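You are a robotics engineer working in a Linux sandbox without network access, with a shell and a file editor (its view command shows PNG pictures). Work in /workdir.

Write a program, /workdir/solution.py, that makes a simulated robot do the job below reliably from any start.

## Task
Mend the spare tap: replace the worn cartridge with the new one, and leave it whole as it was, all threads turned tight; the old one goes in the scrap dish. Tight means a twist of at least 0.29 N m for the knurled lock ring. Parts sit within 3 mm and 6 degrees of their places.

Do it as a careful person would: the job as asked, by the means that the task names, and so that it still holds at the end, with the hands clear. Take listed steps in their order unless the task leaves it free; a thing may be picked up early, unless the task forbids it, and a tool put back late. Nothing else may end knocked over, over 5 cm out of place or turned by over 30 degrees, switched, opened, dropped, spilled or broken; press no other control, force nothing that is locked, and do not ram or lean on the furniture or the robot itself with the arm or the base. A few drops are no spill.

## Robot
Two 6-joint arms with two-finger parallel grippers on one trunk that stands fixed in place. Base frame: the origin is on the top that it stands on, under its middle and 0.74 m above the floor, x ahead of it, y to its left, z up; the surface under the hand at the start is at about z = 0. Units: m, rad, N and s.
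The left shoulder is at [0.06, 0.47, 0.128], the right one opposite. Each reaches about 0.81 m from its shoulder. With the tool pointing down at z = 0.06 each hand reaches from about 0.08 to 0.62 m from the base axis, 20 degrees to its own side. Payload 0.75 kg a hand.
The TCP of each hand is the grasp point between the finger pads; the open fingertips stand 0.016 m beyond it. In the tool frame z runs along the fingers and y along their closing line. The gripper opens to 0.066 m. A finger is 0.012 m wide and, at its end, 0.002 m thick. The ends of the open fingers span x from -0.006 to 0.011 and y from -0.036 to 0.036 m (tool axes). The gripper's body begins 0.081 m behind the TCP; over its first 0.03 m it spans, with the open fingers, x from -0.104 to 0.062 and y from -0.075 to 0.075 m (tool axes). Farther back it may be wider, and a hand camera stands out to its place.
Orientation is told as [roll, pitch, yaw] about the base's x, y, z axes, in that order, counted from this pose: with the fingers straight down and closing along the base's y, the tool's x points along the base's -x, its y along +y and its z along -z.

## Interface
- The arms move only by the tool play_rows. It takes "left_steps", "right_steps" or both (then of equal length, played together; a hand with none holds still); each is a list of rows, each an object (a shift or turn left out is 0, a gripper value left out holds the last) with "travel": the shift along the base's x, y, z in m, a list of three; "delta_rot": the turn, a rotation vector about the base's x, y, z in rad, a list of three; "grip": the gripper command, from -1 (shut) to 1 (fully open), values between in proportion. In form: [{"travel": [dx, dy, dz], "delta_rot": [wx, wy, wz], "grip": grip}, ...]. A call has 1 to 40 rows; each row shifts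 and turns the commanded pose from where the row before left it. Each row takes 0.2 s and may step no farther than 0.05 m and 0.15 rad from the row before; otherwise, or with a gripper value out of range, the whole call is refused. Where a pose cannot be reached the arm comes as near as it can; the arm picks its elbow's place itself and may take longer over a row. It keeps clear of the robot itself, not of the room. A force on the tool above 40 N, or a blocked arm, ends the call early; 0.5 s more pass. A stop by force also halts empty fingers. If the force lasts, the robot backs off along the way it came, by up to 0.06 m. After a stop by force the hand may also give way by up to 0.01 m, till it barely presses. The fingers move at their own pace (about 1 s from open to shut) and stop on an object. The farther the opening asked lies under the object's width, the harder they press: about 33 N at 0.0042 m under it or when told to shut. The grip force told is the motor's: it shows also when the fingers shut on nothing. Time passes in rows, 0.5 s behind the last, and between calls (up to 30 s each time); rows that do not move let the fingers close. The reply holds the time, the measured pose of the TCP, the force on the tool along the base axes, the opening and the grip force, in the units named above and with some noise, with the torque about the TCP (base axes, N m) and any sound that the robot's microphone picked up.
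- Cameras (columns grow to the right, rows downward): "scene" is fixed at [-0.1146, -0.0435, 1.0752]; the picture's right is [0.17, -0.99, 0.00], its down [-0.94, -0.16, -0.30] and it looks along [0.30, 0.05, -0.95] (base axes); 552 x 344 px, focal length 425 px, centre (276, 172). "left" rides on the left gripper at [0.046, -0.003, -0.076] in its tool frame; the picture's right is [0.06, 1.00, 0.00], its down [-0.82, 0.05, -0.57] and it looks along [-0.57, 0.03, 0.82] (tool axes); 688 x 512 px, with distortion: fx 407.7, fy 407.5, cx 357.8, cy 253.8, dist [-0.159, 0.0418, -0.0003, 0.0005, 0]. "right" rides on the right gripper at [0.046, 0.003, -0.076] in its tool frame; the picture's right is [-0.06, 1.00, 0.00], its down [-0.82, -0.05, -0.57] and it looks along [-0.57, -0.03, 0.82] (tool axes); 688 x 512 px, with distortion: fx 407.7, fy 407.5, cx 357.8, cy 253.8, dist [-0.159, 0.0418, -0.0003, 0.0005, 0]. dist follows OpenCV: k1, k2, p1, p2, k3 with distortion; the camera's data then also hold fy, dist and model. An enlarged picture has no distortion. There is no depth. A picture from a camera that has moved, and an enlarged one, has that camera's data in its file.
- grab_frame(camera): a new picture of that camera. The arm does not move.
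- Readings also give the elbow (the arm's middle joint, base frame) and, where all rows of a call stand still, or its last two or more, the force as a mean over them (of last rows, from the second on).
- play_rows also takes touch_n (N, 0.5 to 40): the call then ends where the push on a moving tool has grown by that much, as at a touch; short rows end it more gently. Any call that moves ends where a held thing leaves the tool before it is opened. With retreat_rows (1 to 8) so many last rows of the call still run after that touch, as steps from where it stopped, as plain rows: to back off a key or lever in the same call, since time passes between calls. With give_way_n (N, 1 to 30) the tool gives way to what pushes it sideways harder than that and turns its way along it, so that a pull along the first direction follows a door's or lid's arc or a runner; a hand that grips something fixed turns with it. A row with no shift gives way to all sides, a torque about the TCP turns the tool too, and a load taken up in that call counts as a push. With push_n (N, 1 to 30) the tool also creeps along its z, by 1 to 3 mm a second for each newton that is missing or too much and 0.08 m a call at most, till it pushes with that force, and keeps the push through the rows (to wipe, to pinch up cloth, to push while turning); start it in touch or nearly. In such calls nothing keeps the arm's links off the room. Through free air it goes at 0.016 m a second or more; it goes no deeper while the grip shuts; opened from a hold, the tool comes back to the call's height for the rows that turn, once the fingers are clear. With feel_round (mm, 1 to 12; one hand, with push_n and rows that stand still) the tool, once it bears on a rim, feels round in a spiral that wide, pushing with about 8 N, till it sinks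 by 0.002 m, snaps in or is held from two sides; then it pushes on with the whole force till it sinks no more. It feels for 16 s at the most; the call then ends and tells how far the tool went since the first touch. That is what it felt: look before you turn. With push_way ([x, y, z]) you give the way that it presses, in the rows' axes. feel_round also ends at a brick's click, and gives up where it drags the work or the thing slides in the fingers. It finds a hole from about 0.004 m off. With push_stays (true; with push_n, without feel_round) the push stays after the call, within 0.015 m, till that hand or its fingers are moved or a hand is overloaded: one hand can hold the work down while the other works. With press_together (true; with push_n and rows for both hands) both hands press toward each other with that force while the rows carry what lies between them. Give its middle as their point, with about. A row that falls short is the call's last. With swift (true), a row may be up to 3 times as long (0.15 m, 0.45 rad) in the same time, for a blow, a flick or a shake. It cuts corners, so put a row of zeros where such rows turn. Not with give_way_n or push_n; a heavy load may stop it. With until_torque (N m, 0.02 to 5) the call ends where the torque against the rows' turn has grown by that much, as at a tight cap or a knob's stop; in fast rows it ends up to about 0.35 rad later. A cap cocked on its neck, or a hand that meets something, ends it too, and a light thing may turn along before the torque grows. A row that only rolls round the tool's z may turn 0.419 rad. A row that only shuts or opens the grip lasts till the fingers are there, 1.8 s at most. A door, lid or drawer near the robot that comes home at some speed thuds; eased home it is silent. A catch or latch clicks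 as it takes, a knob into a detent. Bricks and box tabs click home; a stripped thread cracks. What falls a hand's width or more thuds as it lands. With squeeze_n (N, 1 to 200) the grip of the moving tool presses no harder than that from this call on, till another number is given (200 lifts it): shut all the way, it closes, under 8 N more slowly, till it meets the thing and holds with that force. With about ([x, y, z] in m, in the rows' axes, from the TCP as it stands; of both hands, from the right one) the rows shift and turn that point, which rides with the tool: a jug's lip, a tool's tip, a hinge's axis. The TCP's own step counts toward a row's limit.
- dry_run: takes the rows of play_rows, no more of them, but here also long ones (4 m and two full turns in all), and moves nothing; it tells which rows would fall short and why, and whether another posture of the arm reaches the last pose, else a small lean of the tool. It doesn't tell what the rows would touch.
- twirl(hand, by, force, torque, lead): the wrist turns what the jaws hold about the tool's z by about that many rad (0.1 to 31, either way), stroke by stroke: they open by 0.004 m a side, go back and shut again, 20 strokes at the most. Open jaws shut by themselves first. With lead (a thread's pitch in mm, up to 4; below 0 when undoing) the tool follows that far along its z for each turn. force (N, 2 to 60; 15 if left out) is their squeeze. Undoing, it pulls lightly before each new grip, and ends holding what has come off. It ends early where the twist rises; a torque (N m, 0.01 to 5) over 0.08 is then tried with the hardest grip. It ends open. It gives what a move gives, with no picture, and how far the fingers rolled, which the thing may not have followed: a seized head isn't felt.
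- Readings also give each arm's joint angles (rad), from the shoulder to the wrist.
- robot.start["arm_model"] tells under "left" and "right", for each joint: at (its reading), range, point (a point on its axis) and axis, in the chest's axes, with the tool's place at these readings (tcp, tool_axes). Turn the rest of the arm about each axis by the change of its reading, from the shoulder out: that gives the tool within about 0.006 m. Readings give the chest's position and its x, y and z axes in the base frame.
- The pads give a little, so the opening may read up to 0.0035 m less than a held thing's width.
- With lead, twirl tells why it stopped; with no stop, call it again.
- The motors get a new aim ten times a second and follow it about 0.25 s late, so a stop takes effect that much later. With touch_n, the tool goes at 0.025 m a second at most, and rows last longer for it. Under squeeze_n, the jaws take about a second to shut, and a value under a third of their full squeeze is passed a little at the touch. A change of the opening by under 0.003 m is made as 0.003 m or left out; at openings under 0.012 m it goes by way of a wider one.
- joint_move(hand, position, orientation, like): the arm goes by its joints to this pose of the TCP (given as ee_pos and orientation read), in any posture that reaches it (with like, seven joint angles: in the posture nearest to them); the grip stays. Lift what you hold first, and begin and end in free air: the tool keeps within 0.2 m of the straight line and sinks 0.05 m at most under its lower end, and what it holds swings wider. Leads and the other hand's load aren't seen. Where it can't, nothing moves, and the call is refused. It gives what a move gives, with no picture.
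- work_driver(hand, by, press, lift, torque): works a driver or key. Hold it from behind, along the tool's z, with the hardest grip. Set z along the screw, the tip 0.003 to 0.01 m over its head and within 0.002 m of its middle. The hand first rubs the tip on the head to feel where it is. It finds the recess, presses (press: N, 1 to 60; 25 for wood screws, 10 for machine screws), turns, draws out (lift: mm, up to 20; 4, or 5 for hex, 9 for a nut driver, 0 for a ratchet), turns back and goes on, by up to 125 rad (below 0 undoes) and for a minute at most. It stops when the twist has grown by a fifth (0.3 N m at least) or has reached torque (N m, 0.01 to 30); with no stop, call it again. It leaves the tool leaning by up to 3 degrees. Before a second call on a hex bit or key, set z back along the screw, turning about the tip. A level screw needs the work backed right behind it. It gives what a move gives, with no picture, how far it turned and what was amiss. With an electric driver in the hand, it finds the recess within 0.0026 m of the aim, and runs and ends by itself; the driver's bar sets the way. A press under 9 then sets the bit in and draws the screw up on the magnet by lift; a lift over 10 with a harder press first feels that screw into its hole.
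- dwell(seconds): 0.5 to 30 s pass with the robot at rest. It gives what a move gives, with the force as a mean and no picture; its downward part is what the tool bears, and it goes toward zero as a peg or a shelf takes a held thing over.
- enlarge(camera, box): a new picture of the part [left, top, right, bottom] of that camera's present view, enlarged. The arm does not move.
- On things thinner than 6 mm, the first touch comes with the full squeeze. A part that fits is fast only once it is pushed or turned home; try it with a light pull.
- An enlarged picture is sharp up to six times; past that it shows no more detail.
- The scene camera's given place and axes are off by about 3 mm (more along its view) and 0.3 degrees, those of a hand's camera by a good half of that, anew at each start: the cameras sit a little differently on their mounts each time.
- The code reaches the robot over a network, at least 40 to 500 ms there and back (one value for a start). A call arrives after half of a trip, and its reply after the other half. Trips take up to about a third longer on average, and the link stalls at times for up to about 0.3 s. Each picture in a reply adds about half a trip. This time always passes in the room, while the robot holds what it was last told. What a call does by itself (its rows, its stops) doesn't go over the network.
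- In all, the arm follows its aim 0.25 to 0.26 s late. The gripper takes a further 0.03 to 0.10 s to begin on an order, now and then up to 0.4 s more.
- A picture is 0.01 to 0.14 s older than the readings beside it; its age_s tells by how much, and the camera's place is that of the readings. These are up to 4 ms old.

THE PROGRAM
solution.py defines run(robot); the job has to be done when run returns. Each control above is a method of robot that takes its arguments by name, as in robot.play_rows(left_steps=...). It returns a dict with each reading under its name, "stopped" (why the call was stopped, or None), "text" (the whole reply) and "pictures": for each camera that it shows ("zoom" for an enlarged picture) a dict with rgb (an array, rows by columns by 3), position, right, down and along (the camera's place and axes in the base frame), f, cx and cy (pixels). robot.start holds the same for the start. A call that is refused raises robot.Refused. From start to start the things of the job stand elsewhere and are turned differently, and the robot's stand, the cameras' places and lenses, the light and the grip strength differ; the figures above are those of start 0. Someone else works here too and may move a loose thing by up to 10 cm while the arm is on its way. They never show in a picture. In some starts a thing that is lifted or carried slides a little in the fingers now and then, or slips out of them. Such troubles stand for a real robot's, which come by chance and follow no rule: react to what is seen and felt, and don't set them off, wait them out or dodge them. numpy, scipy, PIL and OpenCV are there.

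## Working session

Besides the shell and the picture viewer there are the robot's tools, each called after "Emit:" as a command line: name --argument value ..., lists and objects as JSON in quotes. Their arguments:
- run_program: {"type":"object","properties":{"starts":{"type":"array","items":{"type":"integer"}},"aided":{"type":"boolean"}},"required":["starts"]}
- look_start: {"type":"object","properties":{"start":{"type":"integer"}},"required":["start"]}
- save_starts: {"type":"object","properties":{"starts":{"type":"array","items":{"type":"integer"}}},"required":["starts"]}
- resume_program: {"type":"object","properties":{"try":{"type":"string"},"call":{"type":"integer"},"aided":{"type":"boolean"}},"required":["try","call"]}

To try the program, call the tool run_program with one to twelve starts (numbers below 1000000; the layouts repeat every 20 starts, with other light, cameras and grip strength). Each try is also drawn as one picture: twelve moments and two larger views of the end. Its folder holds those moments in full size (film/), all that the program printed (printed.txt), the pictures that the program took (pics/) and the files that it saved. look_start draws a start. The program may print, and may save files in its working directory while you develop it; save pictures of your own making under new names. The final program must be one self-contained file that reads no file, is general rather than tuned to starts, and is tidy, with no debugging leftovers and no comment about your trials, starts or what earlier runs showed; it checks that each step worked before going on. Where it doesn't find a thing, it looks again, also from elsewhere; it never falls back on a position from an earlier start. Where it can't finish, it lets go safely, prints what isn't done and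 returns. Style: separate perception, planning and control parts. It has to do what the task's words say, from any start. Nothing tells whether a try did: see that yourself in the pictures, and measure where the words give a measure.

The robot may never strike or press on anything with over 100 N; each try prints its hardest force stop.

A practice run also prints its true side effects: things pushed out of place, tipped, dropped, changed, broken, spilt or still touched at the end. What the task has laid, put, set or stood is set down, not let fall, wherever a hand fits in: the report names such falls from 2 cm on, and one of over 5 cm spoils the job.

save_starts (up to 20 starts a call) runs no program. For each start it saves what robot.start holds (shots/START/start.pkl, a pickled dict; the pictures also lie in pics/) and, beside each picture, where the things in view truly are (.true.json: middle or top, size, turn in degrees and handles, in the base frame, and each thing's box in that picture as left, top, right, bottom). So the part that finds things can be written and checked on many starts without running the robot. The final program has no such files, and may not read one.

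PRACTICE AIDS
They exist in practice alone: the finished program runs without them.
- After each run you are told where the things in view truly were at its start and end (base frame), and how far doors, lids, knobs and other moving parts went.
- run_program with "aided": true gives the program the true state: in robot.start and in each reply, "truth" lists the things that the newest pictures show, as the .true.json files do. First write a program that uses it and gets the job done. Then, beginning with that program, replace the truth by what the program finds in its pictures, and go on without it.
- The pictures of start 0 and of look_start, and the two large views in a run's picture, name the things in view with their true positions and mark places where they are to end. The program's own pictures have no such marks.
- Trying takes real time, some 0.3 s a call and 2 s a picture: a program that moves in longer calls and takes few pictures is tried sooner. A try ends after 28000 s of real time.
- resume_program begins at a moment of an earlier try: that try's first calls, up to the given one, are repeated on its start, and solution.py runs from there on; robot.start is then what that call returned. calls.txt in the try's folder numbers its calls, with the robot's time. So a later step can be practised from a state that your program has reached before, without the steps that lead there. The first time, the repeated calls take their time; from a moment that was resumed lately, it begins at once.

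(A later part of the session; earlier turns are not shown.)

View /workdir/pics/z956a.png

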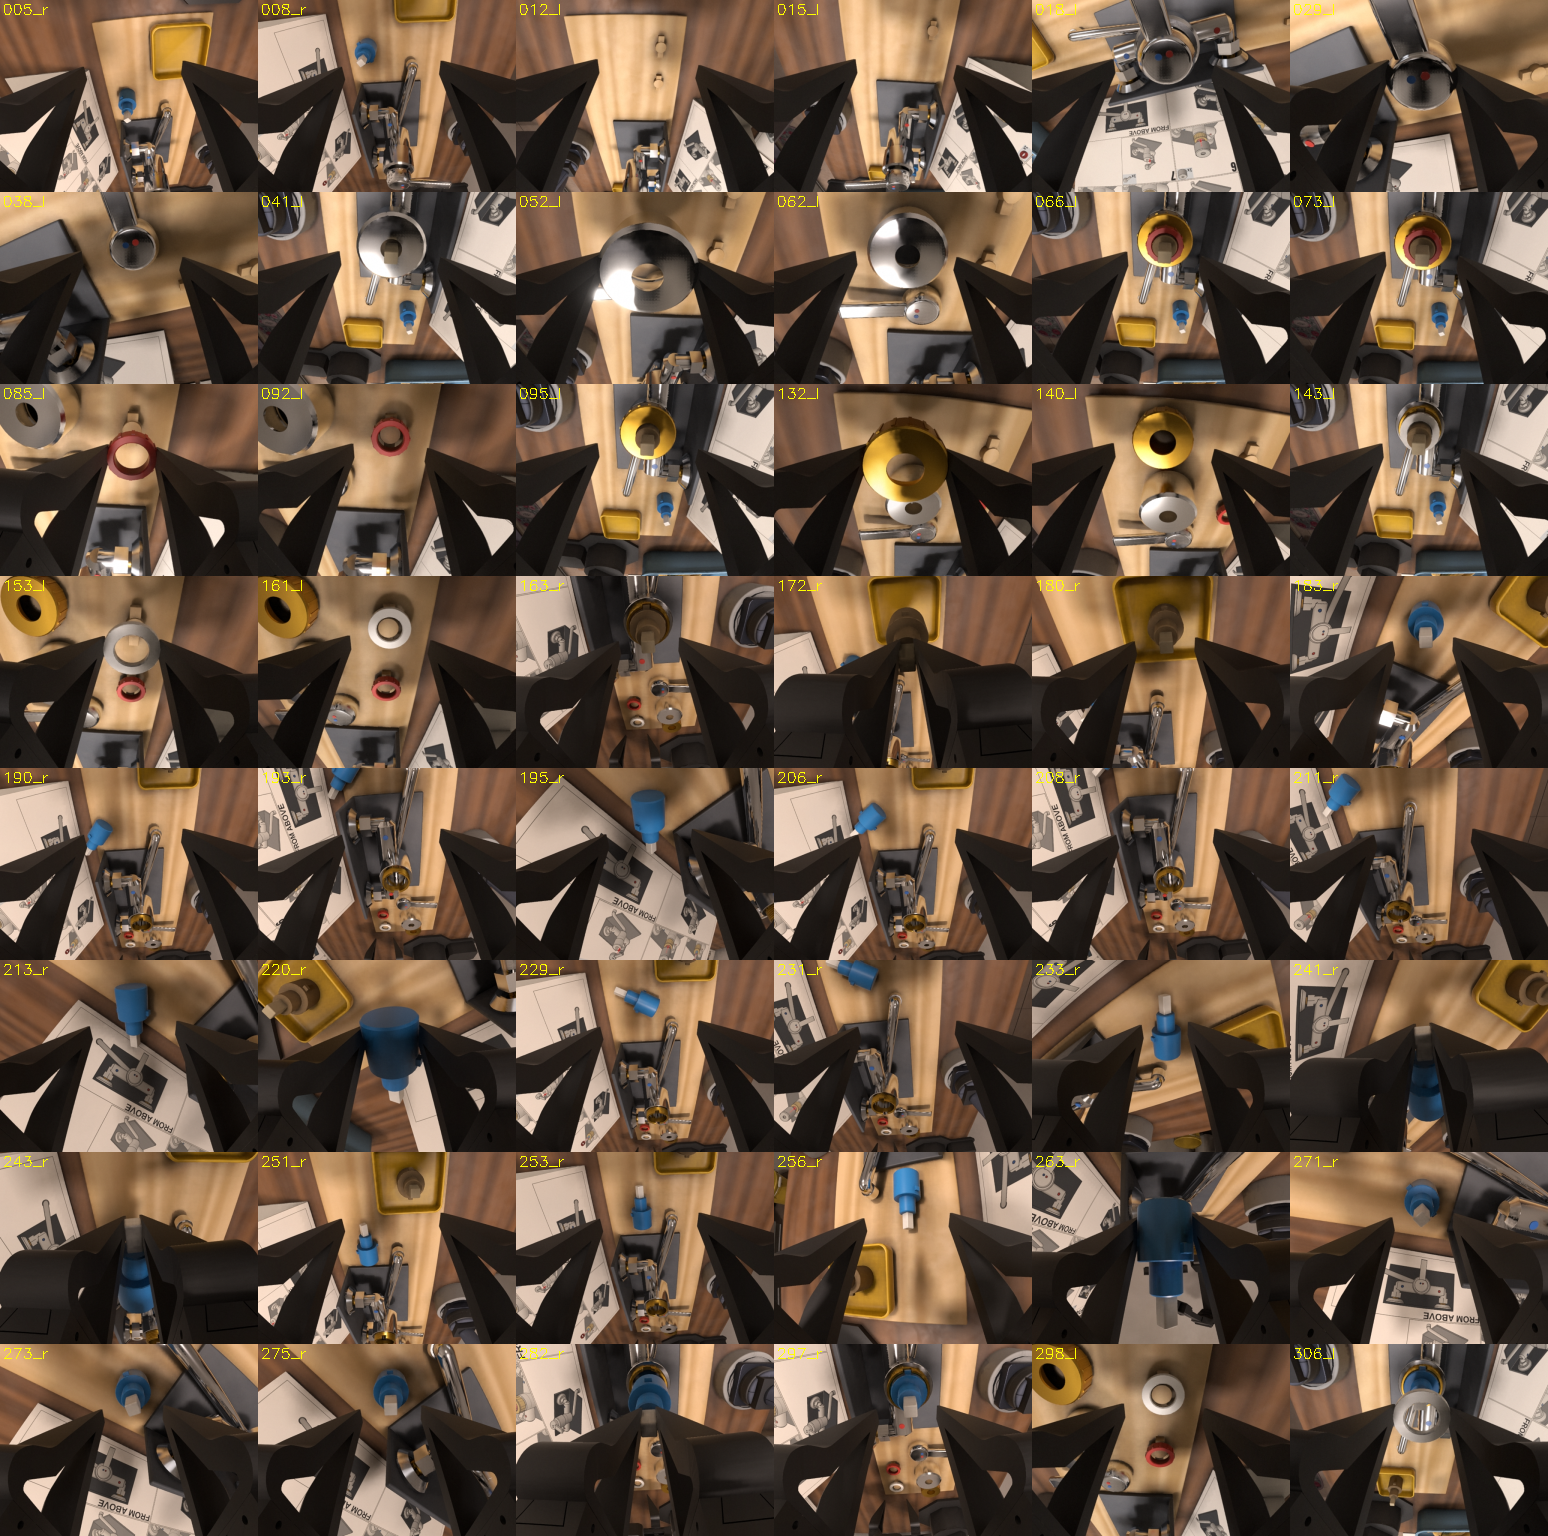

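View /workdir/pics/z956b.png

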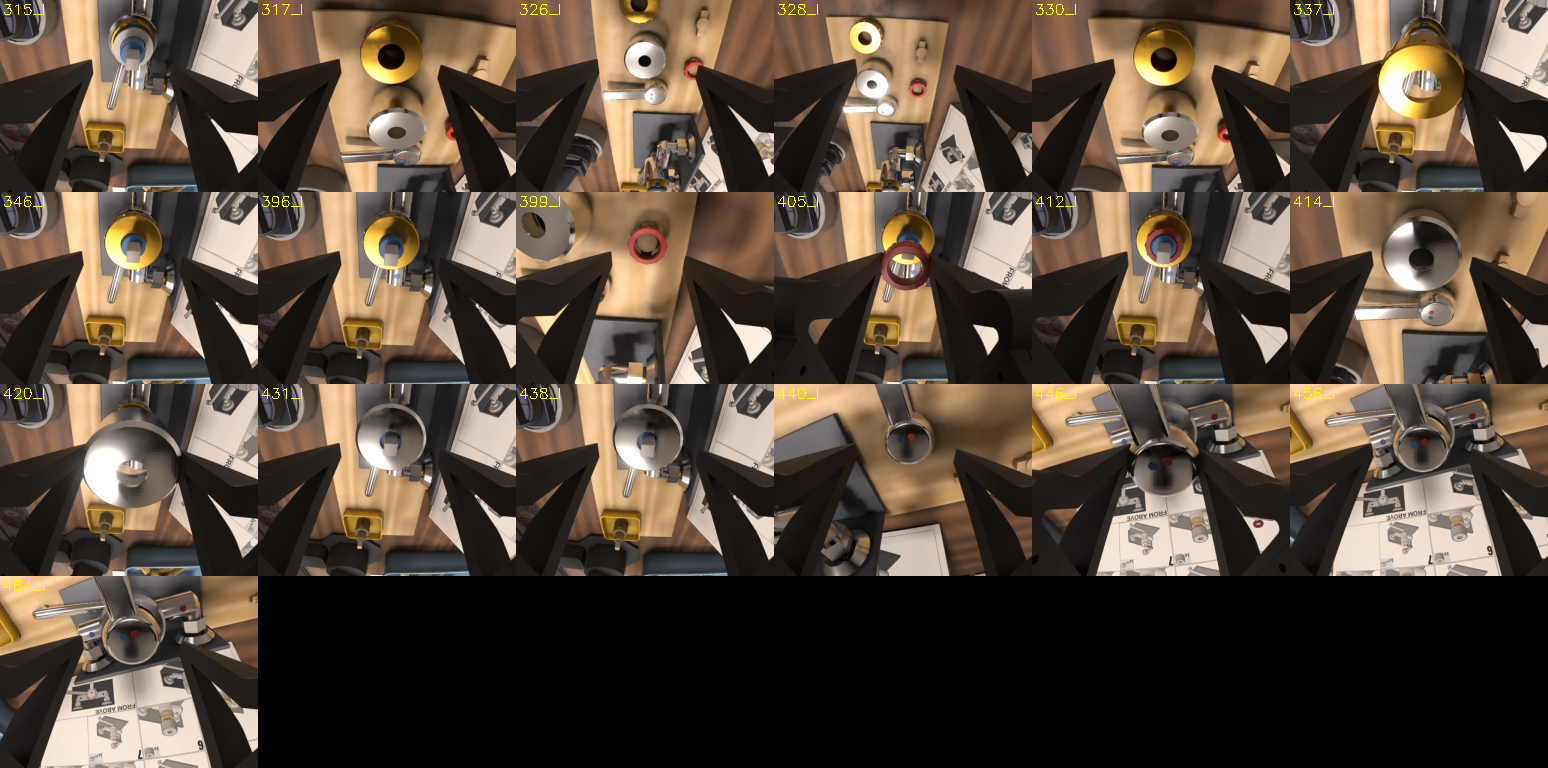

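View /workdir/pics/z936.png

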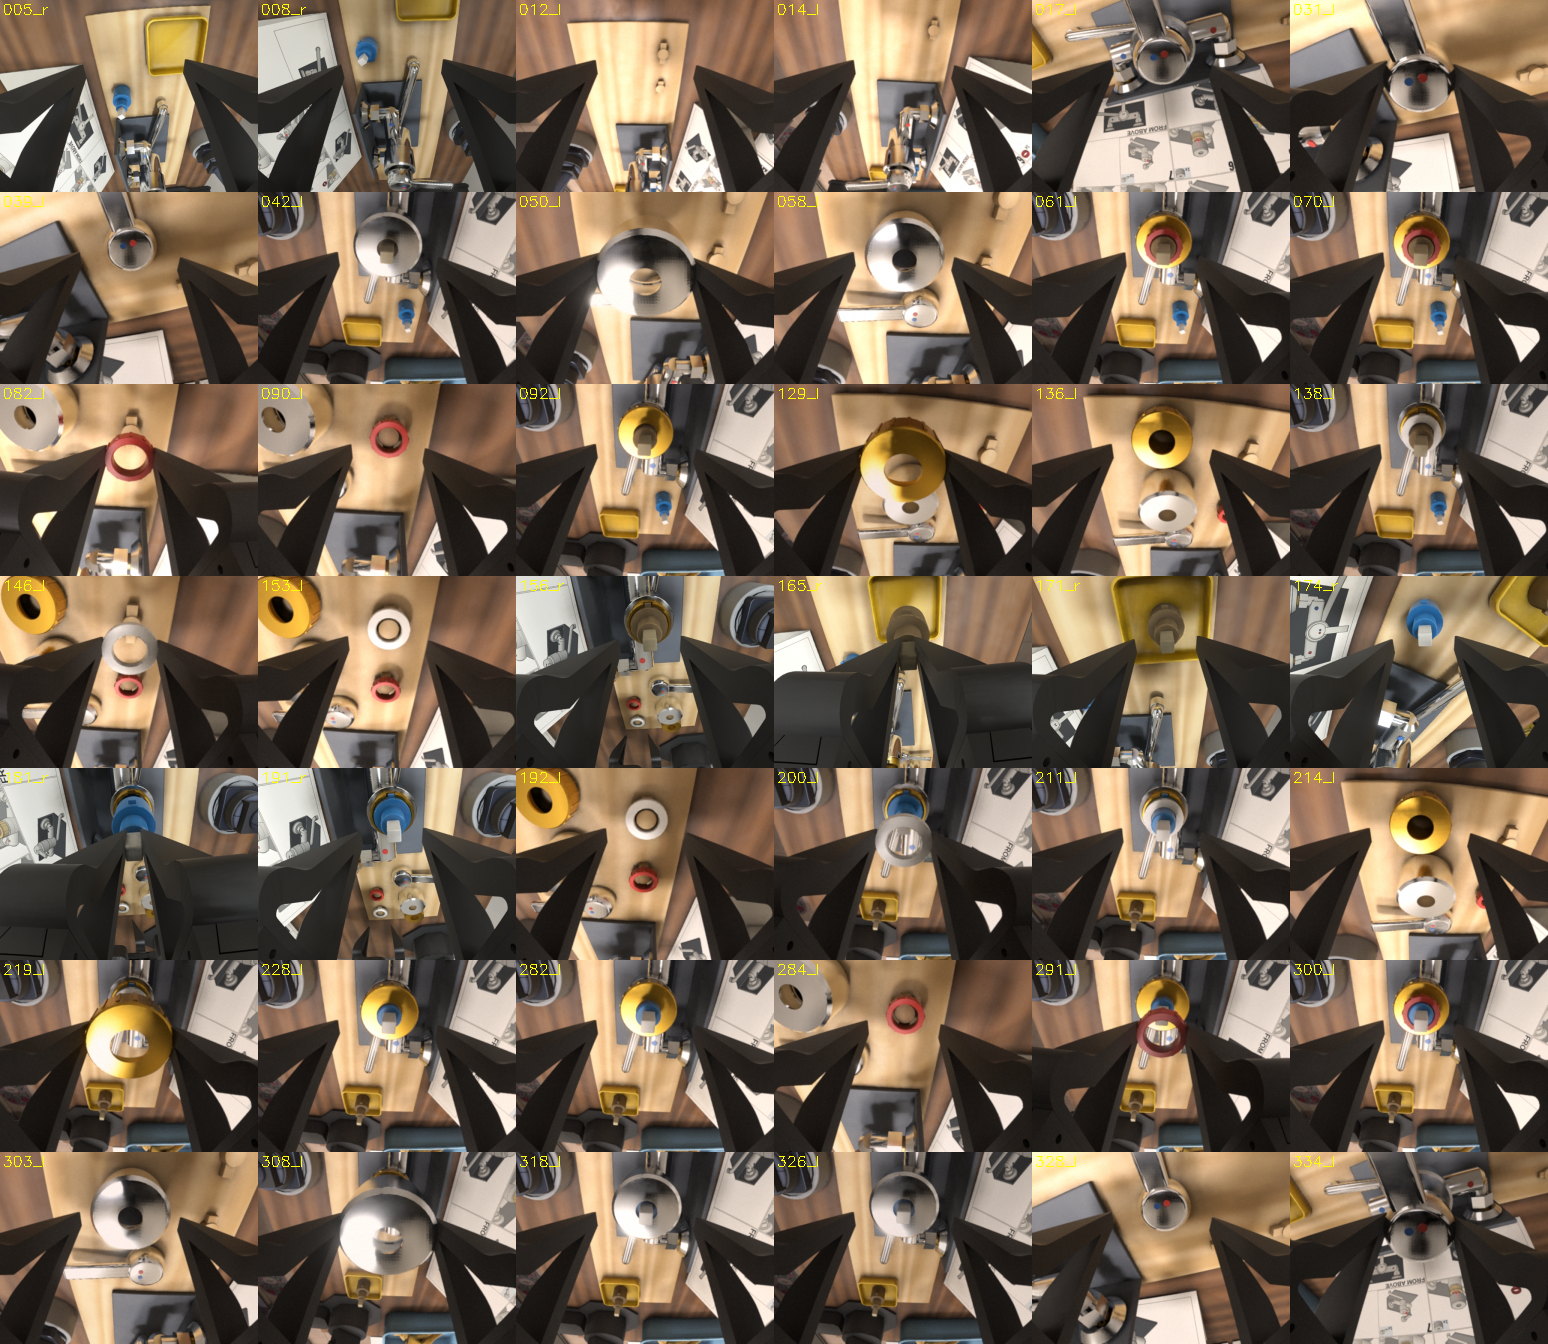

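```bash
cd /workdir && for r in 060_start936 060_start951 060_start956; do echo "## $r"; ls runs/$r/pics/*.png | sed 's#.*/##' | sed -n 14,18p | tr '\n' ' '; echo; grep -n grab_frame runs/$r/calls.txt | sed -n 11,14p | tr '\n' ';'; echo; done; sed -n 52,66p runs/060_start936/calls.txt; grep -n grab_frame runs/060_start956/calls.txt | sed -n '24,28p;50,52p' | tr '\n' ';'
```

```text
## 060_start936
061_left.png 070_left.png 082_left.png 090_left.png 092_left.png 
46:46 104.2 s grab_frame;53:53 117.8 s grab_frame;63:63 138.2 s grab_frame;69:69 151.6 s grab_frame;
## 060_start951
057_left.png 063_left.png 071_left.png 079_left.png 082_left.png 
42:42 98.1 s grab_frame;47:47 108.9 s grab_frame;53:53 122.9 s grab_frame;59:59 136.3 s grab_frame;
## 060_start956
066_left.png 073_left.png 085_left.png 092_left.png 095_left.png 
48:48 115.5 s grab_frame;54:54 128.4 s grab_frame;63:63 148.3 s grab_frame;69:69 161.2 s grab_frame;
52 117.7 s play_rows
53 117.8 s grab_frame
54 121.1 s play_rows
55 122.7 s play_rows
56 124.6 s play_rows
57 126.2 s play_rows
58 127.4 s play_rows
59 129.3 s play_rows
60 131.1 s play_rows
61 133.9 s play_rows
62 138.1 s play_rows
63 138.2 s grab_frame
64 142.3 s play_rows
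65 144.3 s play_rows
66 146.4 s play_rows
146:146 353.3 s grab_frame;153:153 369.7 s grab_frame;155:155 374.6 s grab_frame;157:157 382.5 s grab_frame;167:167 406.6 s grab_frame;268:268 698.4 s grab_frame;276:276 717.0 s grab_frame;278:278 722.2 s grab_frame;
```

View /workdir/pics/z951.png

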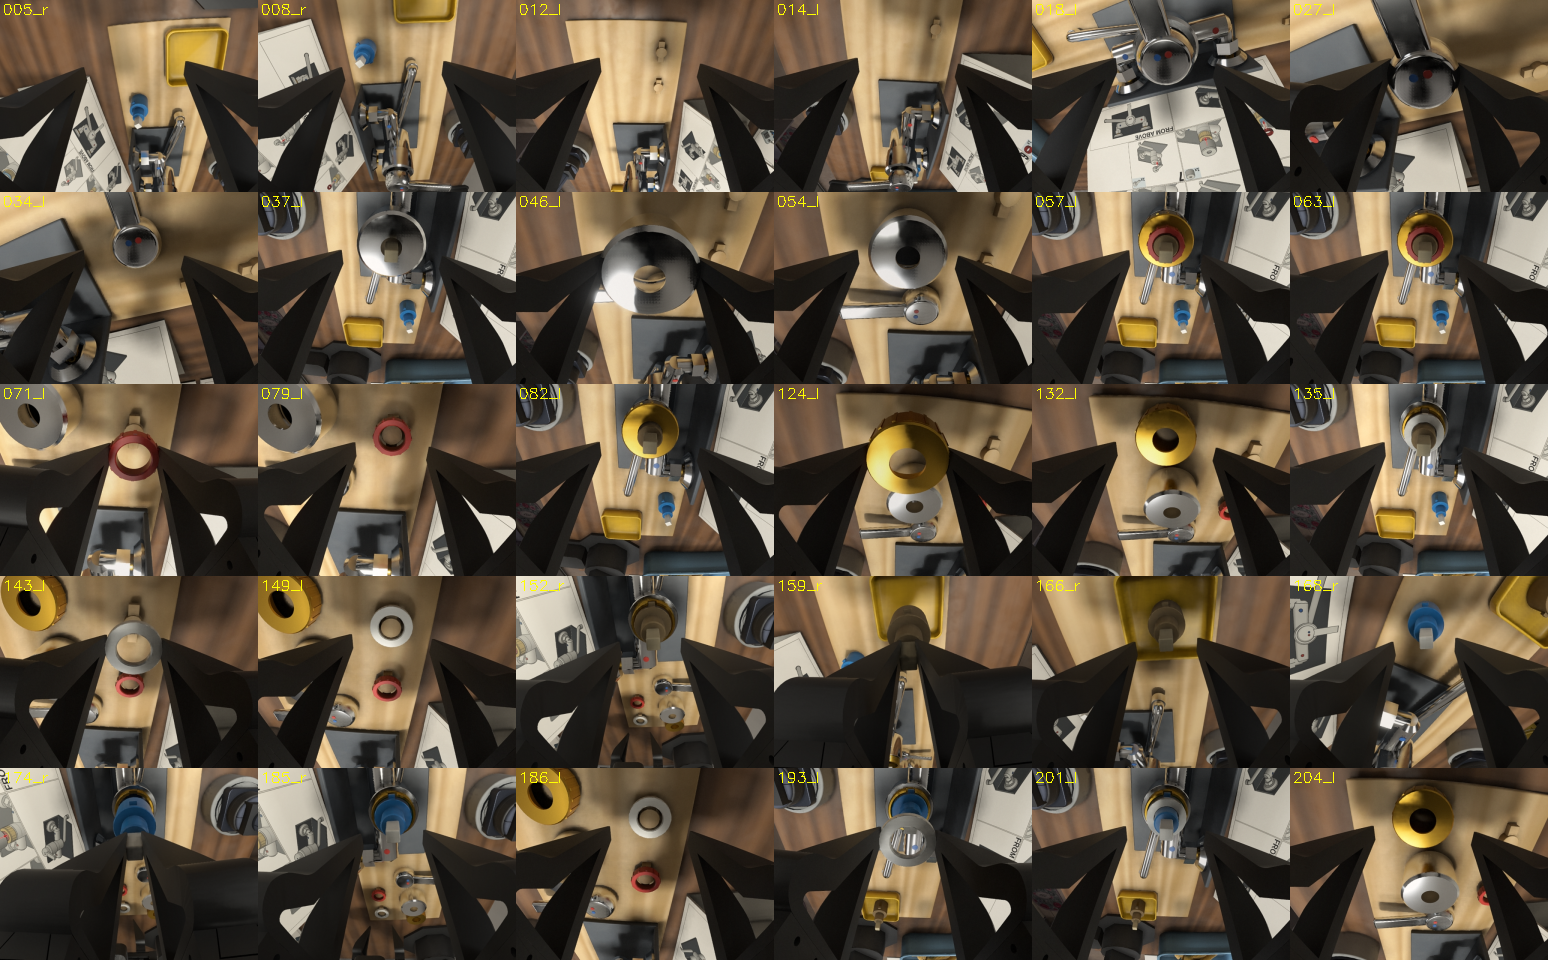

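```bash
cd /workdir && sed -n 46,53p runs/060_start936/calls.txt; sed -n 42,47p runs/060_start951/calls.txt; sed -n 48,54p runs/060_start956/calls.txt; sed -n 146,153p runs/060_start956/calls.txt; sed -n 157,167p runs/060_start956/calls.txt;  sed -n 268,276p runs/060_start956/calls.txt; cat > solution.py <<'EOF'
def run(robot):
    s = robot.start
    print(s.get("stopped"), "| heard", s.get("heard"))
    for side in ("left", "right"):
        print(side, {k: s.get(f"{side}_{k}") for k in ("ee_pos", "orientation", "gripper_width", "finger_force", "wrist_force", "joint angles")})
    print([l for l in s.get("text", "").splitlines() if ":" not in l[:24]][:4])
EOF
```

```text
46 104.2 s grab_frame
47 107.5 s play_rows
48 109.3 s play_rows
49 111.0 s play_rows
50 114.3 s play_rows
51 115.1 s joint_move
52 117.7 s play_rows
53 117.8 s grab_frame
42 98.1 s grab_frame
43 101.8 s play_rows
44 103.0 s play_rows
45 106.2 s play_rows
46 108.7 s play_rows
47 108.9 s grab_frame
48 115.5 s grab_frame
49 119.0 s play_rows
50 120.8 s play_rows
51 124.4 s play_rows
52 125.4 s joint_move
53 128.1 s play_rows
54 128.4 s grab_frame
146 353.3 s grab_frame
147 357.5 s play_rows
148 359.0 s play_rows
149 362.3 s play_rows
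150 364.5 s play_rows
151 365.4 s joint_move
152 369.5 s play_rows
153 369.7 s grab_frame
157 382.5 s grab_frame
158 385.4 s play_rows
159 389.3 s play_rows
160 391.1 s play_rows
161 392.9 s play_rows
162 394.4 s play_rows
163 397.5 s play_rows
164 400.6 s play_rows
165 401.6 s joint_move
166 406.4 s play_rows
167 406.6 s grab_frame
268 698.4 s grab_frame
269 702.1 s play_rows
270 703.9 s play_rows
271 706.0 s play_rows
272 708.5 s play_rows
273 712.1 s play_rows
274 713.1 s joint_move
275 716.8 s play_rows
276 717.0 s grab_frame
```

Emit:
resume_program --try "060_start936" --call 49 --aided true

```text
start 936: the program ran to its end; ended at 111 s after 0 calls; force stops 0; side effects: none; picture: runs/061_start936/film.png
truly, at the start (base frame, m): new cartridge middle [0.218, -0.205, 0.047], turned -60.0 degrees; cover dome middle [0.173, -0.02, 0.129], turned -90.0 degrees; tap handle middle [0.14, -0.02, 0.168], turned -90.0 degrees; scrap dish inside top [0.118, -0.295, 0.013], turned -90.0 degrees; yellow t-shirt middle [0.319, -0.557, 0.037], its own corners (two of the hem, then the upper outer ends) [[0.323, -0.636, 0.006], [0.315, -0.564, 0.006], [0.417, -0.508, 0.006], [0.242, -0.612, 0.006]], the middle of its top edge [0.342, -0.473, 0.01], 21% lying open; scrap dish middle [0.118, -0.295, 0.022], turned -90.0 degrees; tap leaflet middle [0.387, -0.063, 0.133], turned -92.0 degrees; washing basket middle [0.328, -0.56, 0.04], turned 0.0 degrees; trap leaflet middle [0.617, 0.412, 0.133], turned -90.0 degrees; tap stand middle [0.181, -0.047, 0.065], turned -90.0 degrees
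truly, at the end (base frame, m): new cartridge middle [0.218, -0.205, 0.047], turned -60.0 degrees; heat limit ring middle [0.173, -0.02, 0.138], turned -90.0 degrees; knurled lock ring middle [0.173, -0.02, 0.123], turned -90.0 degrees; cover dome middle [0.138, 0.216, 0.029], turned -90.0 degrees; tap handle middle [0.125, 0.145, 0.025], turned -90.0 degrees; worn cartridge middle [0.173, -0.02, 0.128], turned -90.0 degrees; scrap dish inside top [0.118, -0.295, 0.013], turned -90.0 degrees; tap stand middle [0.181, -0.047, 0.065], turned -90.0 degrees; tap parts board middle [0.158, -0.02, 0.01], turned -90.0 degrees; scrap dish middle [0.118, -0.295, 0.022], turned -90.0 degrees; tap leaflet middle [0.387, -0.063, 0.133], turned -92.0 degrees; yellow t-shirt middle [0.319, -0.557, 0.037], its own corners (two of the hem, then the upper outer ends) [[0.323, -0.636, 0.006], [0.315, -0.564, 0.006], [0.417, -0.508, 0.006], [0.242, -0.612, 0.006]], the middle of its top edge [0.342, -0.473, 0.01], 21% lying open; washing basket middle [0.328, -0.56, 0.04], turned 0.0 degrees; filter leaflet middle [0.617, -0.02, 0.133], turned -90.0 degrees
stopped in row 5 (left hand): the held thing left the tool; the commanded pose is now the measured one | heard None
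left {'ee_pos': [0.1755, -0.017, 0.1542], 'orientation': [-0.009, 0.005, -1.531], 'gripper_width': 0.048, 'finger_force': 0.3, 'wrist_force': [2.5, -7.3, 3.8], 'joint angles': [1.335, 0.525, 0.0, 1.058, 0.007, 1.566, -0.195]}
right {'ee_pos': [0.1977, -0.3459, 0.1895], 'orientation': [-0.04, 0.036, 1.607], 'gripper_width': 0.066, 'finger_force': 0.0, 'wrist_force': [0.6, -0.7, 0.9], 'joint angles': [0.792, -0.581, 0.0, 2.227, -0.054, 1.492, -0.813]}
["left joints allow a turn about the tool's z of: [2.793, -3.142]", 'stopped in row 5 (left hand): the held thing left the tool; the commanded pose is now the measured one']
```

Emit:
resume_program --try "060_start936" --call 50

```text
start 936: the program ran to its end; ended at 114 s after 0 calls; force stops 0; side effects: none; picture: runs/062_start936/film.png
truly, at the start (base frame, m): new cartridge middle [0.218, -0.205, 0.047], turned -60.0 degrees; cover dome middle [0.173, -0.02, 0.129], turned -90.0 degrees; tap handle middle [0.14, -0.02, 0.168], turned -90.0 degrees; scrap dish inside top [0.118, -0.295, 0.013], turned -90.0 degrees; yellow t-shirt middle [0.319, -0.557, 0.037], its own corners (two of the hem, then the upper outer ends) [[0.323, -0.636, 0.006], [0.315, -0.564, 0.006], [0.417, -0.508, 0.006], [0.242, -0.612, 0.006]], the middle of its top edge [0.342, -0.473, 0.01], 21% lying open; scrap dish middle [0.118, -0.295, 0.022], turned -90.0 degrees; tap leaflet middle [0.387, -0.063, 0.133], turned -92.0 degrees; washing basket middle [0.328, -0.56, 0.04], turned 0.0 degrees; trap leaflet middle [0.617, 0.412, 0.133], turned -90.0 degrees; tap stand middle [0.181, -0.047, 0.065], turned -90.0 degrees
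truly, at the end (base frame, m): new cartridge middle [0.218, -0.205, 0.047], turned -60.0 degrees; heat limit ring middle [0.173, -0.02, 0.138], turned -90.0 degrees; knurled lock ring middle [0.173, -0.02, 0.123], turned -90.0 degrees; cover dome middle [0.138, 0.216, 0.029], turned -90.0 degrees; tap handle middle [0.125, 0.145, 0.025], turned -90.0 degrees; worn cartridge middle [0.173, -0.02, 0.128], turned -90.0 degrees; scrap dish inside top [0.118, -0.295, 0.013], turned -90.0 degrees; tap stand middle [0.181, -0.047, 0.065], turned -90.0 degrees; tap parts board middle [0.158, -0.02, 0.01], turned -90.0 degrees; scrap dish middle [0.118, -0.295, 0.022], turned -90.0 degrees; tap leaflet middle [0.387, -0.063, 0.133], turned -92.0 degrees; yellow t-shirt middle [0.319, -0.557, 0.037], its own corners (two of the hem, then the upper outer ends) [[0.323, -0.636, 0.006], [0.315, -0.564, 0.006], [0.417, -0.508, 0.006], [0.242, -0.612, 0.006]], the middle of its top edge [0.342, -0.473, 0.01], 21% lying open; washing basket middle [0.328, -0.56, 0.04], turned 0.0 degrees; filter leaflet middle [0.617, -0.02, 0.133], turned -90.0 degrees
None | heard None
left {'ee_pos': [0.1756, -0.016, 0.1889], 'orientation': [-0.009, 0.012, -1.531], 'gripper_width': 0.066, 'finger_force': 0.3, 'wrist_force': [-1.5, 10.0, -5.9], 'joint angles': [1.335, 0.536, 0.0, 0.923, 0.007, 1.696, -0.195]}
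right {'ee_pos': [0.1977, -0.3459, 0.1895], 'orientation': [-0.04, 0.036, 1.607], 'gripper_width': 0.066, 'finger_force': 0.0, 'wrist_force': [0.6, -0.7, 0.9], 'joint angles': [0.792, -0.581, 0.0, 2.227, -0.054, 1.492, -0.813]}
["left joints allow a turn about the tool's z of: [2.793, -3.142]"]
```

Emit:
resume_program --try "060_start956" --call 51

```text
start 956: the program ran to its end; ended at 125 s after 0 calls; force stops 0; side effects: none; picture: runs/063_start956/film.png
truly, at the start (base frame, m): new cartridge middle [0.218, -0.205, 0.047], turned -60.0 degrees; cover dome middle [0.173, -0.02, 0.129], turned -90.0 degrees; tap handle middle [0.14, -0.02, 0.168], turned -90.0 degrees; scrap dish inside top [0.118, -0.295, 0.013], turned -90.0 degrees; scrap dish middle [0.118, -0.295, 0.022], turned -90.0 degrees; trap leaflet middle [0.617, 0.412, 0.133], turned -90.0 degrees; yellow t-shirt middle [0.319, -0.557, 0.037], its own corners (two of the hem, then the upper outer ends) [[0.323, -0.636, 0.006], [0.315, -0.564, 0.006], [0.417, -0.508, 0.006], [0.242, -0.612, 0.006]], the middle of its top edge [0.342, -0.473, 0.01], 21% lying open; washing basket middle [0.328, -0.56, 0.04], turned 0.0 degrees; tap leaflet middle [0.387, -0.063, 0.133], turned -92.0 degrees
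truly, at the end (base frame, m): new cartridge middle [0.218, -0.205, 0.047], turned -60.0 degrees; heat limit ring middle [0.173, -0.02, 0.138], turned -90.0 degrees; knurled lock ring middle [0.173, -0.02, 0.123], turned -90.0 degrees; cover dome middle [0.139, 0.214, 0.029], turned -90.0 degrees; tap handle middle [0.125, 0.145, 0.025], turned -90.0 degrees; worn cartridge middle [0.173, -0.02, 0.128], turned -90.0 degrees; scrap dish inside top [0.118, -0.295, 0.013], turned -90.0 degrees; tap stand middle [0.181, -0.047, 0.065], turned -90.0 degrees; tap parts board middle [0.158, -0.02, 0.01], turned -90.0 degrees; scrap dish middle [0.118, -0.295, 0.022], turned -90.0 degrees; tap leaflet middle [0.387, -0.063, 0.133], turned -92.0 degrees; yellow t-shirt middle [0.319, -0.557, 0.037], its own corners (two of the hem, then the upper outer ends) [[0.323, -0.636, 0.006], [0.315, -0.564, 0.006], [0.417, -0.508, 0.006], [0.242, -0.612, 0.006]], the middle of its top edge [0.342, -0.473, 0.01], 21% lying open; washing basket middle [0.328, -0.56, 0.04], turned 0.0 degrees; filter leaflet middle [0.617, -0.02, 0.133], turned -90.0 degrees
None | heard None
left {'ee_pos': [0.1762, -0.0169, 0.191], 'orientation': [-0.012, 0.012, -1.536], 'gripper_width': 0.0661, 'finger_force': 0.0, 'wrist_force': [0.8, -4.4, 1.6], 'joint angles': [1.332, 0.543, 0.0, 0.906, 0.01, 1.71, -0.202]}
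right {'ee_pos': [0.1983, -0.3467, 0.1895], 'orientation': [-0.042, 0.037, 1.62], 'gripper_width': 0.0661, 'finger_force': 0.1, 'wrist_force': [0.3, 0.6, -0.6], 'joint angles': [0.789, -0.581, 0.0, 2.227, -0.056, 1.491, -0.827]}
["left joints allow a turn about the tool's z of: [2.793, -3.142]"]
```

Emit:
resume_program --try "060_start951" --call 45

```text
start 951: the program ran to its end; ended at 106 s after 0 calls; force stops 0; side effects: none; picture: runs/064_start951/film.png
truly, at the start (base frame, m): new cartridge middle [0.218, -0.205, 0.047], turned -60.0 degrees; cover dome middle [0.173, -0.02, 0.129], turned -90.0 degrees; tap handle middle [0.14, -0.02, 0.168], turned -90.0 degrees; scrap dish inside top [0.118, -0.295, 0.013], turned -90.0 degrees; yellow t-shirt middle [0.319, -0.557, 0.037], its own corners (two of the hem, then the upper outer ends) [[0.323, -0.636, 0.006], [0.315, -0.564, 0.006], [0.417, -0.508, 0.006], [0.242, -0.612, 0.006]], the middle of its top edge [0.342, -0.473, 0.01], 21% lying open; washing basket middle [0.328, -0.56, 0.04], turned 0.0 degrees; scrap dish middle [0.118, -0.295, 0.022], turned -90.0 degrees; trap leaflet middle [0.617, 0.412, 0.133], turned -90.0 degrees; tap leaflet middle [0.391, -0.049, 0.133], turned -85.0 degrees
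truly, at the end (base frame, m): new cartridge middle [0.218, -0.205, 0.047], turned -60.0 degrees; heat limit ring middle [0.173, -0.02, 0.138], turned -90.0 degrees; knurled lock ring middle [0.173, -0.02, 0.123], turned -90.0 degrees; cover dome middle [0.139, 0.216, 0.029], turned -90.0 degrees; tap handle middle [0.125, 0.145, 0.025], turned -90.0 degrees; worn cartridge middle [0.173, -0.02, 0.128], turned -90.0 degrees; scrap dish inside top [0.118, -0.295, 0.013], turned -90.0 degrees; tap stand middle [0.181, -0.047, 0.065], turned -90.0 degrees; tap parts board middle [0.158, -0.02, 0.01], turned -90.0 degrees; scrap dish middle [0.118, -0.295, 0.022], turned -90.0 degrees; tap leaflet middle [0.391, -0.049, 0.133], turned -85.0 degrees; yellow t-shirt middle [0.319, -0.557, 0.037], its own corners (two of the hem, then the upper outer ends) [[0.323, -0.636, 0.006], [0.315, -0.564, 0.006], [0.417, -0.508, 0.006], [0.242, -0.612, 0.006]], the middle of its top edge [0.342, -0.473, 0.01], 21% lying open; washing basket middle [0.328, -0.56, 0.04], turned 0.0 degrees; filter leaflet middle [0.617, -0.02, 0.133], turned -90.0 degrees
None | heard None
left {'ee_pos': [0.1775, -0.0132, 0.1943], 'orientation': [-0.037, 0.009, -1.555], 'gripper_width': 0.0657, 'finger_force': 0.1, 'wrist_force': [-1.7, 10.9, -7.0], 'joint angles': [1.319, 0.531, 0.0, 0.915, 0.033, 1.714, -0.232]}
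right {'ee_pos': [0.187, -0.3408, 0.1906], 'orientation': [0.053, -0.061, 1.623], 'gripper_width': 0.066, 'finger_force': 0.1, 'wrist_force': [0.0, 0.0, 0.3], 'joint angles': [0.705, -0.592, 0.0, 2.231, 0.08, 1.508, -0.925]}
["left joints allow a turn about the tool's z of: [2.793, -3.142]"]
```

Emit:
resume_program --try "060_start951" --call 44

```text
start 951: the program ran to its end; ended at 103 s after 0 calls; force stops 0; side effects: mx nut is still touched; picture: runs/065_start951/film.png
truly, at the start (base frame, m): new cartridge middle [0.218, -0.205, 0.047], turned -60.0 degrees; cover dome middle [0.173, -0.02, 0.129], turned -90.0 degrees; tap handle middle [0.14, -0.02, 0.168], turned -90.0 degrees; scrap dish inside top [0.118, -0.295, 0.013], turned -90.0 degrees; yellow t-shirt middle [0.319, -0.557, 0.037], its own corners (two of the hem, then the upper outer ends) [[0.323, -0.636, 0.006], [0.315, -0.564, 0.006], [0.417, -0.508, 0.006], [0.242, -0.612, 0.006]], the middle of its top edge [0.342, -0.473, 0.01], 21% lying open; washing basket middle [0.328, -0.56, 0.04], turned 0.0 degrees; scrap dish middle [0.118, -0.295, 0.022], turned -90.0 degrees; trap leaflet middle [0.617, 0.412, 0.133], turned -90.0 degrees; tap leaflet middle [0.391, -0.049, 0.133], turned -85.0 degrees
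truly, at the end (base frame, m): new cartridge middle [0.218, -0.205, 0.047], turned -60.0 degrees; heat limit ring middle [0.173, -0.02, 0.138], turned -90.0 degrees; knurled lock ring middle [0.173, -0.02, 0.123], turned -90.0 degrees; cover dome middle [0.139, 0.216, 0.029], turned -90.0 degrees; tap handle middle [0.125, 0.145, 0.025], turned -90.0 degrees; worn cartridge middle [0.173, -0.02, 0.128], turned -90.0 degrees; scrap dish inside top [0.118, -0.295, 0.013], turned -90.0 degrees; tap stand middle [0.181, -0.047, 0.065], turned -90.0 degrees; tap parts board middle [0.158, -0.02, 0.01], turned -90.0 degrees; scrap dish middle [0.118, -0.295, 0.022], turned -90.0 degrees; tap leaflet middle [0.391, -0.049, 0.133], turned -85.0 degrees; yellow t-shirt middle [0.319, -0.557, 0.037], its own corners (two of the hem, then the upper outer ends) [[0.323, -0.636, 0.006], [0.315, -0.564, 0.006], [0.417, -0.508, 0.006], [0.242, -0.612, 0.006]], the middle of its top edge [0.342, -0.473, 0.01], 21% lying open; washing basket middle [0.328, -0.56, 0.04], turned 0.0 degrees; filter leaflet middle [0.617, -0.02, 0.133], turned -90.0 degrees
None | heard None
left {'ee_pos': [0.1778, -0.014, 0.1535], 'orientation': [-0.035, 0.007, -1.554], 'gripper_width': 0.0485, 'finger_force': 31.1, 'wrist_force': [3.1, -9.3, 3.6], 'joint angles': [1.319, 0.522, 0.0, 1.065, 0.031, 1.571, -0.234]}
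right {'ee_pos': [0.187, -0.3408, 0.1906], 'orientation': [0.053, -0.061, 1.623], 'gripper_width': 0.066, 'finger_force': 0.1, 'wrist_force': [-0.1, 0.0, 0.3], 'joint angles': [0.705, -0.592, 0.0, 2.231, 0.08, 1.508, -0.925]}
["left joints allow a turn about the tool's z of: [2.793, -3.142]"]
```

Emit:
resume_program --try "060_start956" --call 50

```text
start 956: the program ran to its end; ended at 121 s after 0 calls; force stops 0; side effects: none; picture: runs/066_start956/film.png
truly, at the start (base frame, m): new cartridge middle [0.218, -0.205, 0.047], turned -60.0 degrees; cover dome middle [0.173, -0.02, 0.129], turned -90.0 degrees; tap handle middle [0.14, -0.02, 0.168], turned -90.0 degrees; scrap dish inside top [0.118, -0.295, 0.013], turned -90.0 degrees; scrap dish middle [0.118, -0.295, 0.022], turned -90.0 degrees; trap leaflet middle [0.617, 0.412, 0.133], turned -90.0 degrees; yellow t-shirt middle [0.319, -0.557, 0.037], its own corners (two of the hem, then the upper outer ends) [[0.323, -0.636, 0.006], [0.315, -0.564, 0.006], [0.417, -0.508, 0.006], [0.242, -0.612, 0.006]], the middle of its top edge [0.342, -0.473, 0.01], 21% lying open; washing basket middle [0.328, -0.56, 0.04], turned 0.0 degrees; tap leaflet middle [0.387, -0.063, 0.133], turned -92.0 degrees
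truly, at the end (base frame, m): new cartridge middle [0.218, -0.205, 0.047], turned -60.0 degrees; heat limit ring middle [0.173, -0.02, 0.138], turned -90.0 degrees; knurled lock ring middle [0.173, -0.02, 0.123], turned -90.0 degrees; cover dome middle [0.139, 0.214, 0.029], turned -90.0 degrees; tap handle middle [0.125, 0.145, 0.025], turned -90.0 degrees; worn cartridge middle [0.173, -0.02, 0.128], turned -90.0 degrees; scrap dish inside top [0.118, -0.295, 0.013], turned -90.0 degrees; tap stand middle [0.181, -0.047, 0.065], turned -90.0 degrees; tap parts board middle [0.158, -0.02, 0.01], turned -90.0 degrees; scrap dish middle [0.118, -0.295, 0.022], turned -90.0 degrees; tap leaflet middle [0.387, -0.063, 0.133], turned -92.0 degrees; yellow t-shirt middle [0.319, -0.557, 0.037], its own corners (two of the hem, then the upper outer ends) [[0.323, -0.636, 0.006], [0.315, -0.564, 0.006], [0.417, -0.508, 0.006], [0.242, -0.612, 0.006]], the middle of its top edge [0.342, -0.473, 0.01], 21% lying open; washing basket middle [0.328, -0.56, 0.04], turned 0.0 degrees; filter leaflet middle [0.617, -0.02, 0.133], turned -90.0 degrees
stopped in row 5 (left hand): the held thing left the tool; the commanded pose is now the measured one | heard None
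left {'ee_pos': [0.1757, -0.0177, 0.1546], 'orientation': [-0.012, 0.007, -1.536], 'gripper_width': 0.0481, 'finger_force': 0.0, 'wrist_force': [1.6, -7.0, 4.0], 'joint angles': [1.333, 0.531, 0.0, 1.047, 0.01, 1.573, -0.202]}
right {'ee_pos': [0.1983, -0.3467, 0.1895], 'orientation': [-0.042, 0.037, 1.62], 'gripper_width': 0.0661, 'finger_force': 0.1, 'wrist_force': [0.4, 0.6, -0.6], 'joint angles': [0.789, -0.581, 0.0, 2.227, -0.056, 1.491, -0.827]}
["left joints allow a turn about the tool's z of: [2.793, -3.142]", 'stopped in row 5 (left hand): the held thing left the tool; the commanded pose is now the measured one']
```

Emit:
resume_program --try "060_start956" --call 149

```text
start 956: the program ran to its end; ended at 364 s after 0 calls; force stops 0; side effects: mx new is still touched; picture: runs/067_start956/film.png
truly, at the start (base frame, m): new cartridge middle [0.218, -0.205, 0.047], turned -60.0 degrees; cover dome middle [0.173, -0.02, 0.129], turned -90.0 degrees; tap handle middle [0.14, -0.02, 0.168], turned -90.0 degrees; scrap dish inside top [0.118, -0.295, 0.013], turned -90.0 degrees; scrap dish middle [0.118, -0.295, 0.022], turned -90.0 degrees; trap leaflet middle [0.617, 0.412, 0.133], turned -90.0 degrees; yellow t-shirt middle [0.319, -0.557, 0.037], its own corners (two of the hem, then the upper outer ends) [[0.323, -0.636, 0.006], [0.315, -0.564, 0.006], [0.417, -0.508, 0.006], [0.242, -0.612, 0.006]], the middle of its top edge [0.342, -0.473, 0.01], 21% lying open; washing basket middle [0.328, -0.56, 0.04], turned 0.0 degrees; tap leaflet middle [0.387, -0.063, 0.133], turned -92.0 degrees
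truly, at the end (base frame, m): new cartridge middle [0.218, -0.205, 0.141], turned -60.0 degrees; thrust ring middle [0.219, 0.264, 0.021], turned -90.0 degrees; heat limit ring middle [0.219, 0.193, 0.023], turned -90.0 degrees; knurled lock ring middle [0.129, 0.282, 0.02], turned 150.0 degrees; cover dome middle [0.139, 0.214, 0.029], turned -90.0 degrees; tap handle middle [0.125, 0.144, 0.025], turned -90.0 degrees; worn cartridge middle [0.118, -0.293, 0.051], turned -90.0 degrees; scrap dish inside top [0.118, -0.295, 0.013], turned -90.0 degrees; scrap dish middle [0.118, -0.295, 0.022], turned -90.0 degrees; tap stand middle [0.181, -0.047, 0.065], turned -90.0 degrees; tap leaflet middle [0.387, -0.063, 0.133], turned -92.0 degrees; tap parts board middle [0.158, -0.02, 0.01], turned -90.0 degrees; yellow t-shirt middle [0.319, -0.557, 0.037], its own corners (two of the hem, then the upper outer ends) [[0.323, -0.636, 0.006], [0.315, -0.564, 0.006], [0.417, -0.508, 0.006], [0.242, -0.612, 0.006]], the middle of its top edge [0.342, -0.473, 0.01], 21% lying open; washing basket middle [0.328, -0.56, 0.04], turned 0.0 degrees; trap leaflet middle [0.617, 0.412, 0.133], turned -90.0 degrees
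None | heard None
left {'ee_pos': [0.22, 0.2682, 0.0741], 'orientation': [-0.005, -0.068, -1.538], 'gripper_width': 0.0522, 'finger_force': 0.0, 'wrist_force': [0.2, -0.6, 0.1], 'joint angles': [0.864, -0.216, 0.0, 2.351, 0.056, 0.958, -0.705]}
right {'ee_pos': [0.2211, -0.2034, 0.1752], 'orientation': [-0.017, 0.05, 2.142], 'gripper_width': 0.009, 'finger_force': 32.5, 'wrist_force': [0.6, 1.3, -2.5], 'joint angles': [1.061, -0.134, 0.0, 1.902, -0.054, 1.382, -1.072]}
["right joints allow a turn about the tool's z of: [4.014, -1.92]"]
```

Emit:
resume_program --try "060_start956" --call 163

```text
start 956: the program ran to its end; ended at 401 s after 0 calls; force stops 0; side effects: none; picture: runs/068_start956/film.png
truly, at the start (base frame, m): new cartridge middle [0.218, -0.205, 0.047], turned -60.0 degrees; cover dome middle [0.173, -0.02, 0.129], turned -90.0 degrees; tap handle middle [0.14, -0.02, 0.168], turned -90.0 degrees; scrap dish inside top [0.118, -0.295, 0.013], turned -90.0 degrees; scrap dish middle [0.118, -0.295, 0.022], turned -90.0 degrees; trap leaflet middle [0.617, 0.412, 0.133], turned -90.0 degrees; yellow t-shirt middle [0.319, -0.557, 0.037], its own corners (two of the hem, then the upper outer ends) [[0.323, -0.636, 0.006], [0.315, -0.564, 0.006], [0.417, -0.508, 0.006], [0.242, -0.612, 0.006]], the middle of its top edge [0.342, -0.473, 0.01], 21% lying open; washing basket middle [0.328, -0.56, 0.04], turned 0.0 degrees; tap leaflet middle [0.387, -0.063, 0.133], turned -92.0 degrees
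truly, at the end (base frame, m): new cartridge middle [0.214, -0.207, 0.047], turned -42.0 degrees; thrust ring middle [0.219, 0.264, 0.021], turned -90.0 degrees; heat limit ring middle [0.219, 0.193, 0.023], turned -90.0 degrees; knurled lock ring middle [0.129, 0.282, 0.02], turned 150.0 degrees; cover dome middle [0.139, 0.214, 0.029], turned -90.0 degrees; tap handle middle [0.125, 0.144, 0.025], turned -90.0 degrees; worn cartridge middle [0.118, -0.293, 0.051], turned -90.0 degrees; scrap dish inside top [0.118, -0.295, 0.013], turned -90.0 degrees; tap stand middle [0.181, -0.047, 0.065], turned -90.0 degrees; tap leaflet middle [0.387, -0.063, 0.133], turned -92.0 degrees; scrap dish middle [0.118, -0.295, 0.022], turned -90.0 degrees; tap parts board middle [0.158, -0.02, 0.01], turned -90.0 degrees; yellow t-shirt middle [0.319, -0.557, 0.037], its own corners (two of the hem, then the upper outer ends) [[0.323, -0.636, 0.006], [0.315, -0.564, 0.006], [0.417, -0.508, 0.006], [0.242, -0.612, 0.006]], the middle of its top edge [0.342, -0.473, 0.01], 21% lying open; washing basket middle [0.328, -0.56, 0.04], turned 0.0 degrees; trap leaflet middle [0.617, 0.412, 0.133], turned -90.0 degrees
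None | heard None
left {'ee_pos': [0.22, 0.2682, 0.0744], 'orientation': [-0.005, -0.068, -1.538], 'gripper_width': 0.0522, 'finger_force': 0.0, 'wrist_force': [0.1, -0.4, 0.4], 'joint angles': [0.864, -0.216, 0.0, 2.351, 0.056, 0.958, -0.705]}
right {'ee_pos': [0.2409, -0.1787, 0.1355], 'orientation': [-0.054, -0.204, 0.948], 'gripper_width': 0.0, 'finger_force': 23.7, 'wrist_force': [3.3, 4.9, -0.4], 'joint angles': [1.061, -0.126, 0.0, 2.044, -0.091, 1.028, 0.157]}
["right joints allow a turn about the tool's z of: [2.793, -3.142]"]
```

Emit:
resume_program --try "060_start956" --call 272

```text
start 956: the program ran to its end; ended at 714 s after 0 calls; force stops 0; side effects: none; picture: runs/069_start956/film.png
truly, at the start (base frame, m): new cartridge middle [0.218, -0.205, 0.047], turned -60.0 degrees; cover dome middle [0.173, -0.02, 0.129], turned -90.0 degrees; tap handle middle [0.14, -0.02, 0.168], turned -90.0 degrees; scrap dish inside top [0.118, -0.295, 0.013], turned -90.0 degrees; scrap dish middle [0.118, -0.295, 0.022], turned -90.0 degrees; trap leaflet middle [0.617, 0.412, 0.133], turned -90.0 degrees; yellow t-shirt middle [0.319, -0.557, 0.037], its own corners (two of the hem, then the upper outer ends) [[0.323, -0.636, 0.006], [0.315, -0.564, 0.006], [0.417, -0.508, 0.006], [0.242, -0.612, 0.006]], the middle of its top edge [0.342, -0.473, 0.01], 21% lying open; washing basket middle [0.328, -0.56, 0.04], turned 0.0 degrees; tap leaflet middle [0.387, -0.063, 0.133], turned -92.0 degrees
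truly, at the end (base frame, m): new cartridge middle [0.153, -0.187, 0.027], turned -36.0 degrees; thrust ring middle [0.174, -0.022, 0.123], turned -91.0 degrees; heat limit ring middle [0.219, 0.193, 0.023], turned -90.0 degrees; knurled lock ring middle [0.122, 0.29, 0.02], turned 150.0 degrees; cover dome middle [0.139, 0.214, 0.029], turned -90.0 degrees; tap handle middle [0.125, 0.144, 0.025], turned -90.0 degrees; worn cartridge middle [0.118, -0.293, 0.051], turned -90.0 degrees; scrap dish inside top [0.118, -0.295, 0.013], turned -90.0 degrees; scrap dish middle [0.118, -0.295, 0.022], turned -90.0 degrees; yellow t-shirt middle [0.319, -0.557, 0.037], its own corners (two of the hem, then the upper outer ends) [[0.323, -0.636, 0.006], [0.315, -0.564, 0.006], [0.417, -0.508, 0.006], [0.242, -0.612, 0.006]], the middle of its top edge [0.342, -0.473, 0.01], 21% lying open; washing basket middle [0.328, -0.56, 0.04], turned 0.0 degrees; tap parts board middle [0.158, -0.02, 0.01], turned -90.0 degrees; tap stand middle [0.179, -0.047, 0.065], turned -91.0 degrees; tap leaflet middle [0.387, -0.063, 0.133], turned -92.0 degrees
stopped in row 9 (left hand): the held thing left the tool; the commanded pose is now the measured one | heard None
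left {'ee_pos': [0.1277, 0.2852, 0.083], 'orientation': [-0.011, -0.003, -1.536], 'gripper_width': 0.0, 'finger_force': 25.9, 'wrist_force': [-1.9, 1.2, 1.0], 'joint angles': [1.208, -0.415, 0.0, 2.485, 0.012, 1.072, -0.335]}
right {'ee_pos': [0.1974, -0.3471, 0.1882], 'orientation': [-0.038, 0.031, 1.618], 'gripper_width': 0.04, 'finger_force': 0.1, 'wrist_force': [0.6, 0.9, -0.7], 'joint angles': [0.784, -0.586, 0.0, 2.234, -0.051, 1.487, -0.831]}
["left joints allow a turn about the tool's z of: [2.618, -3.316]", 'stopped in row 9 (left hand): the held thing left the tool; the commanded pose is now the measured one']
```

```bash
cd /workdir && cp final_v3.py solution.py && cmp solution.py runs/060_start956/solution.py && cmp solution.py runs/059_start920/solution.py && echo restored
```

```text
restored
```

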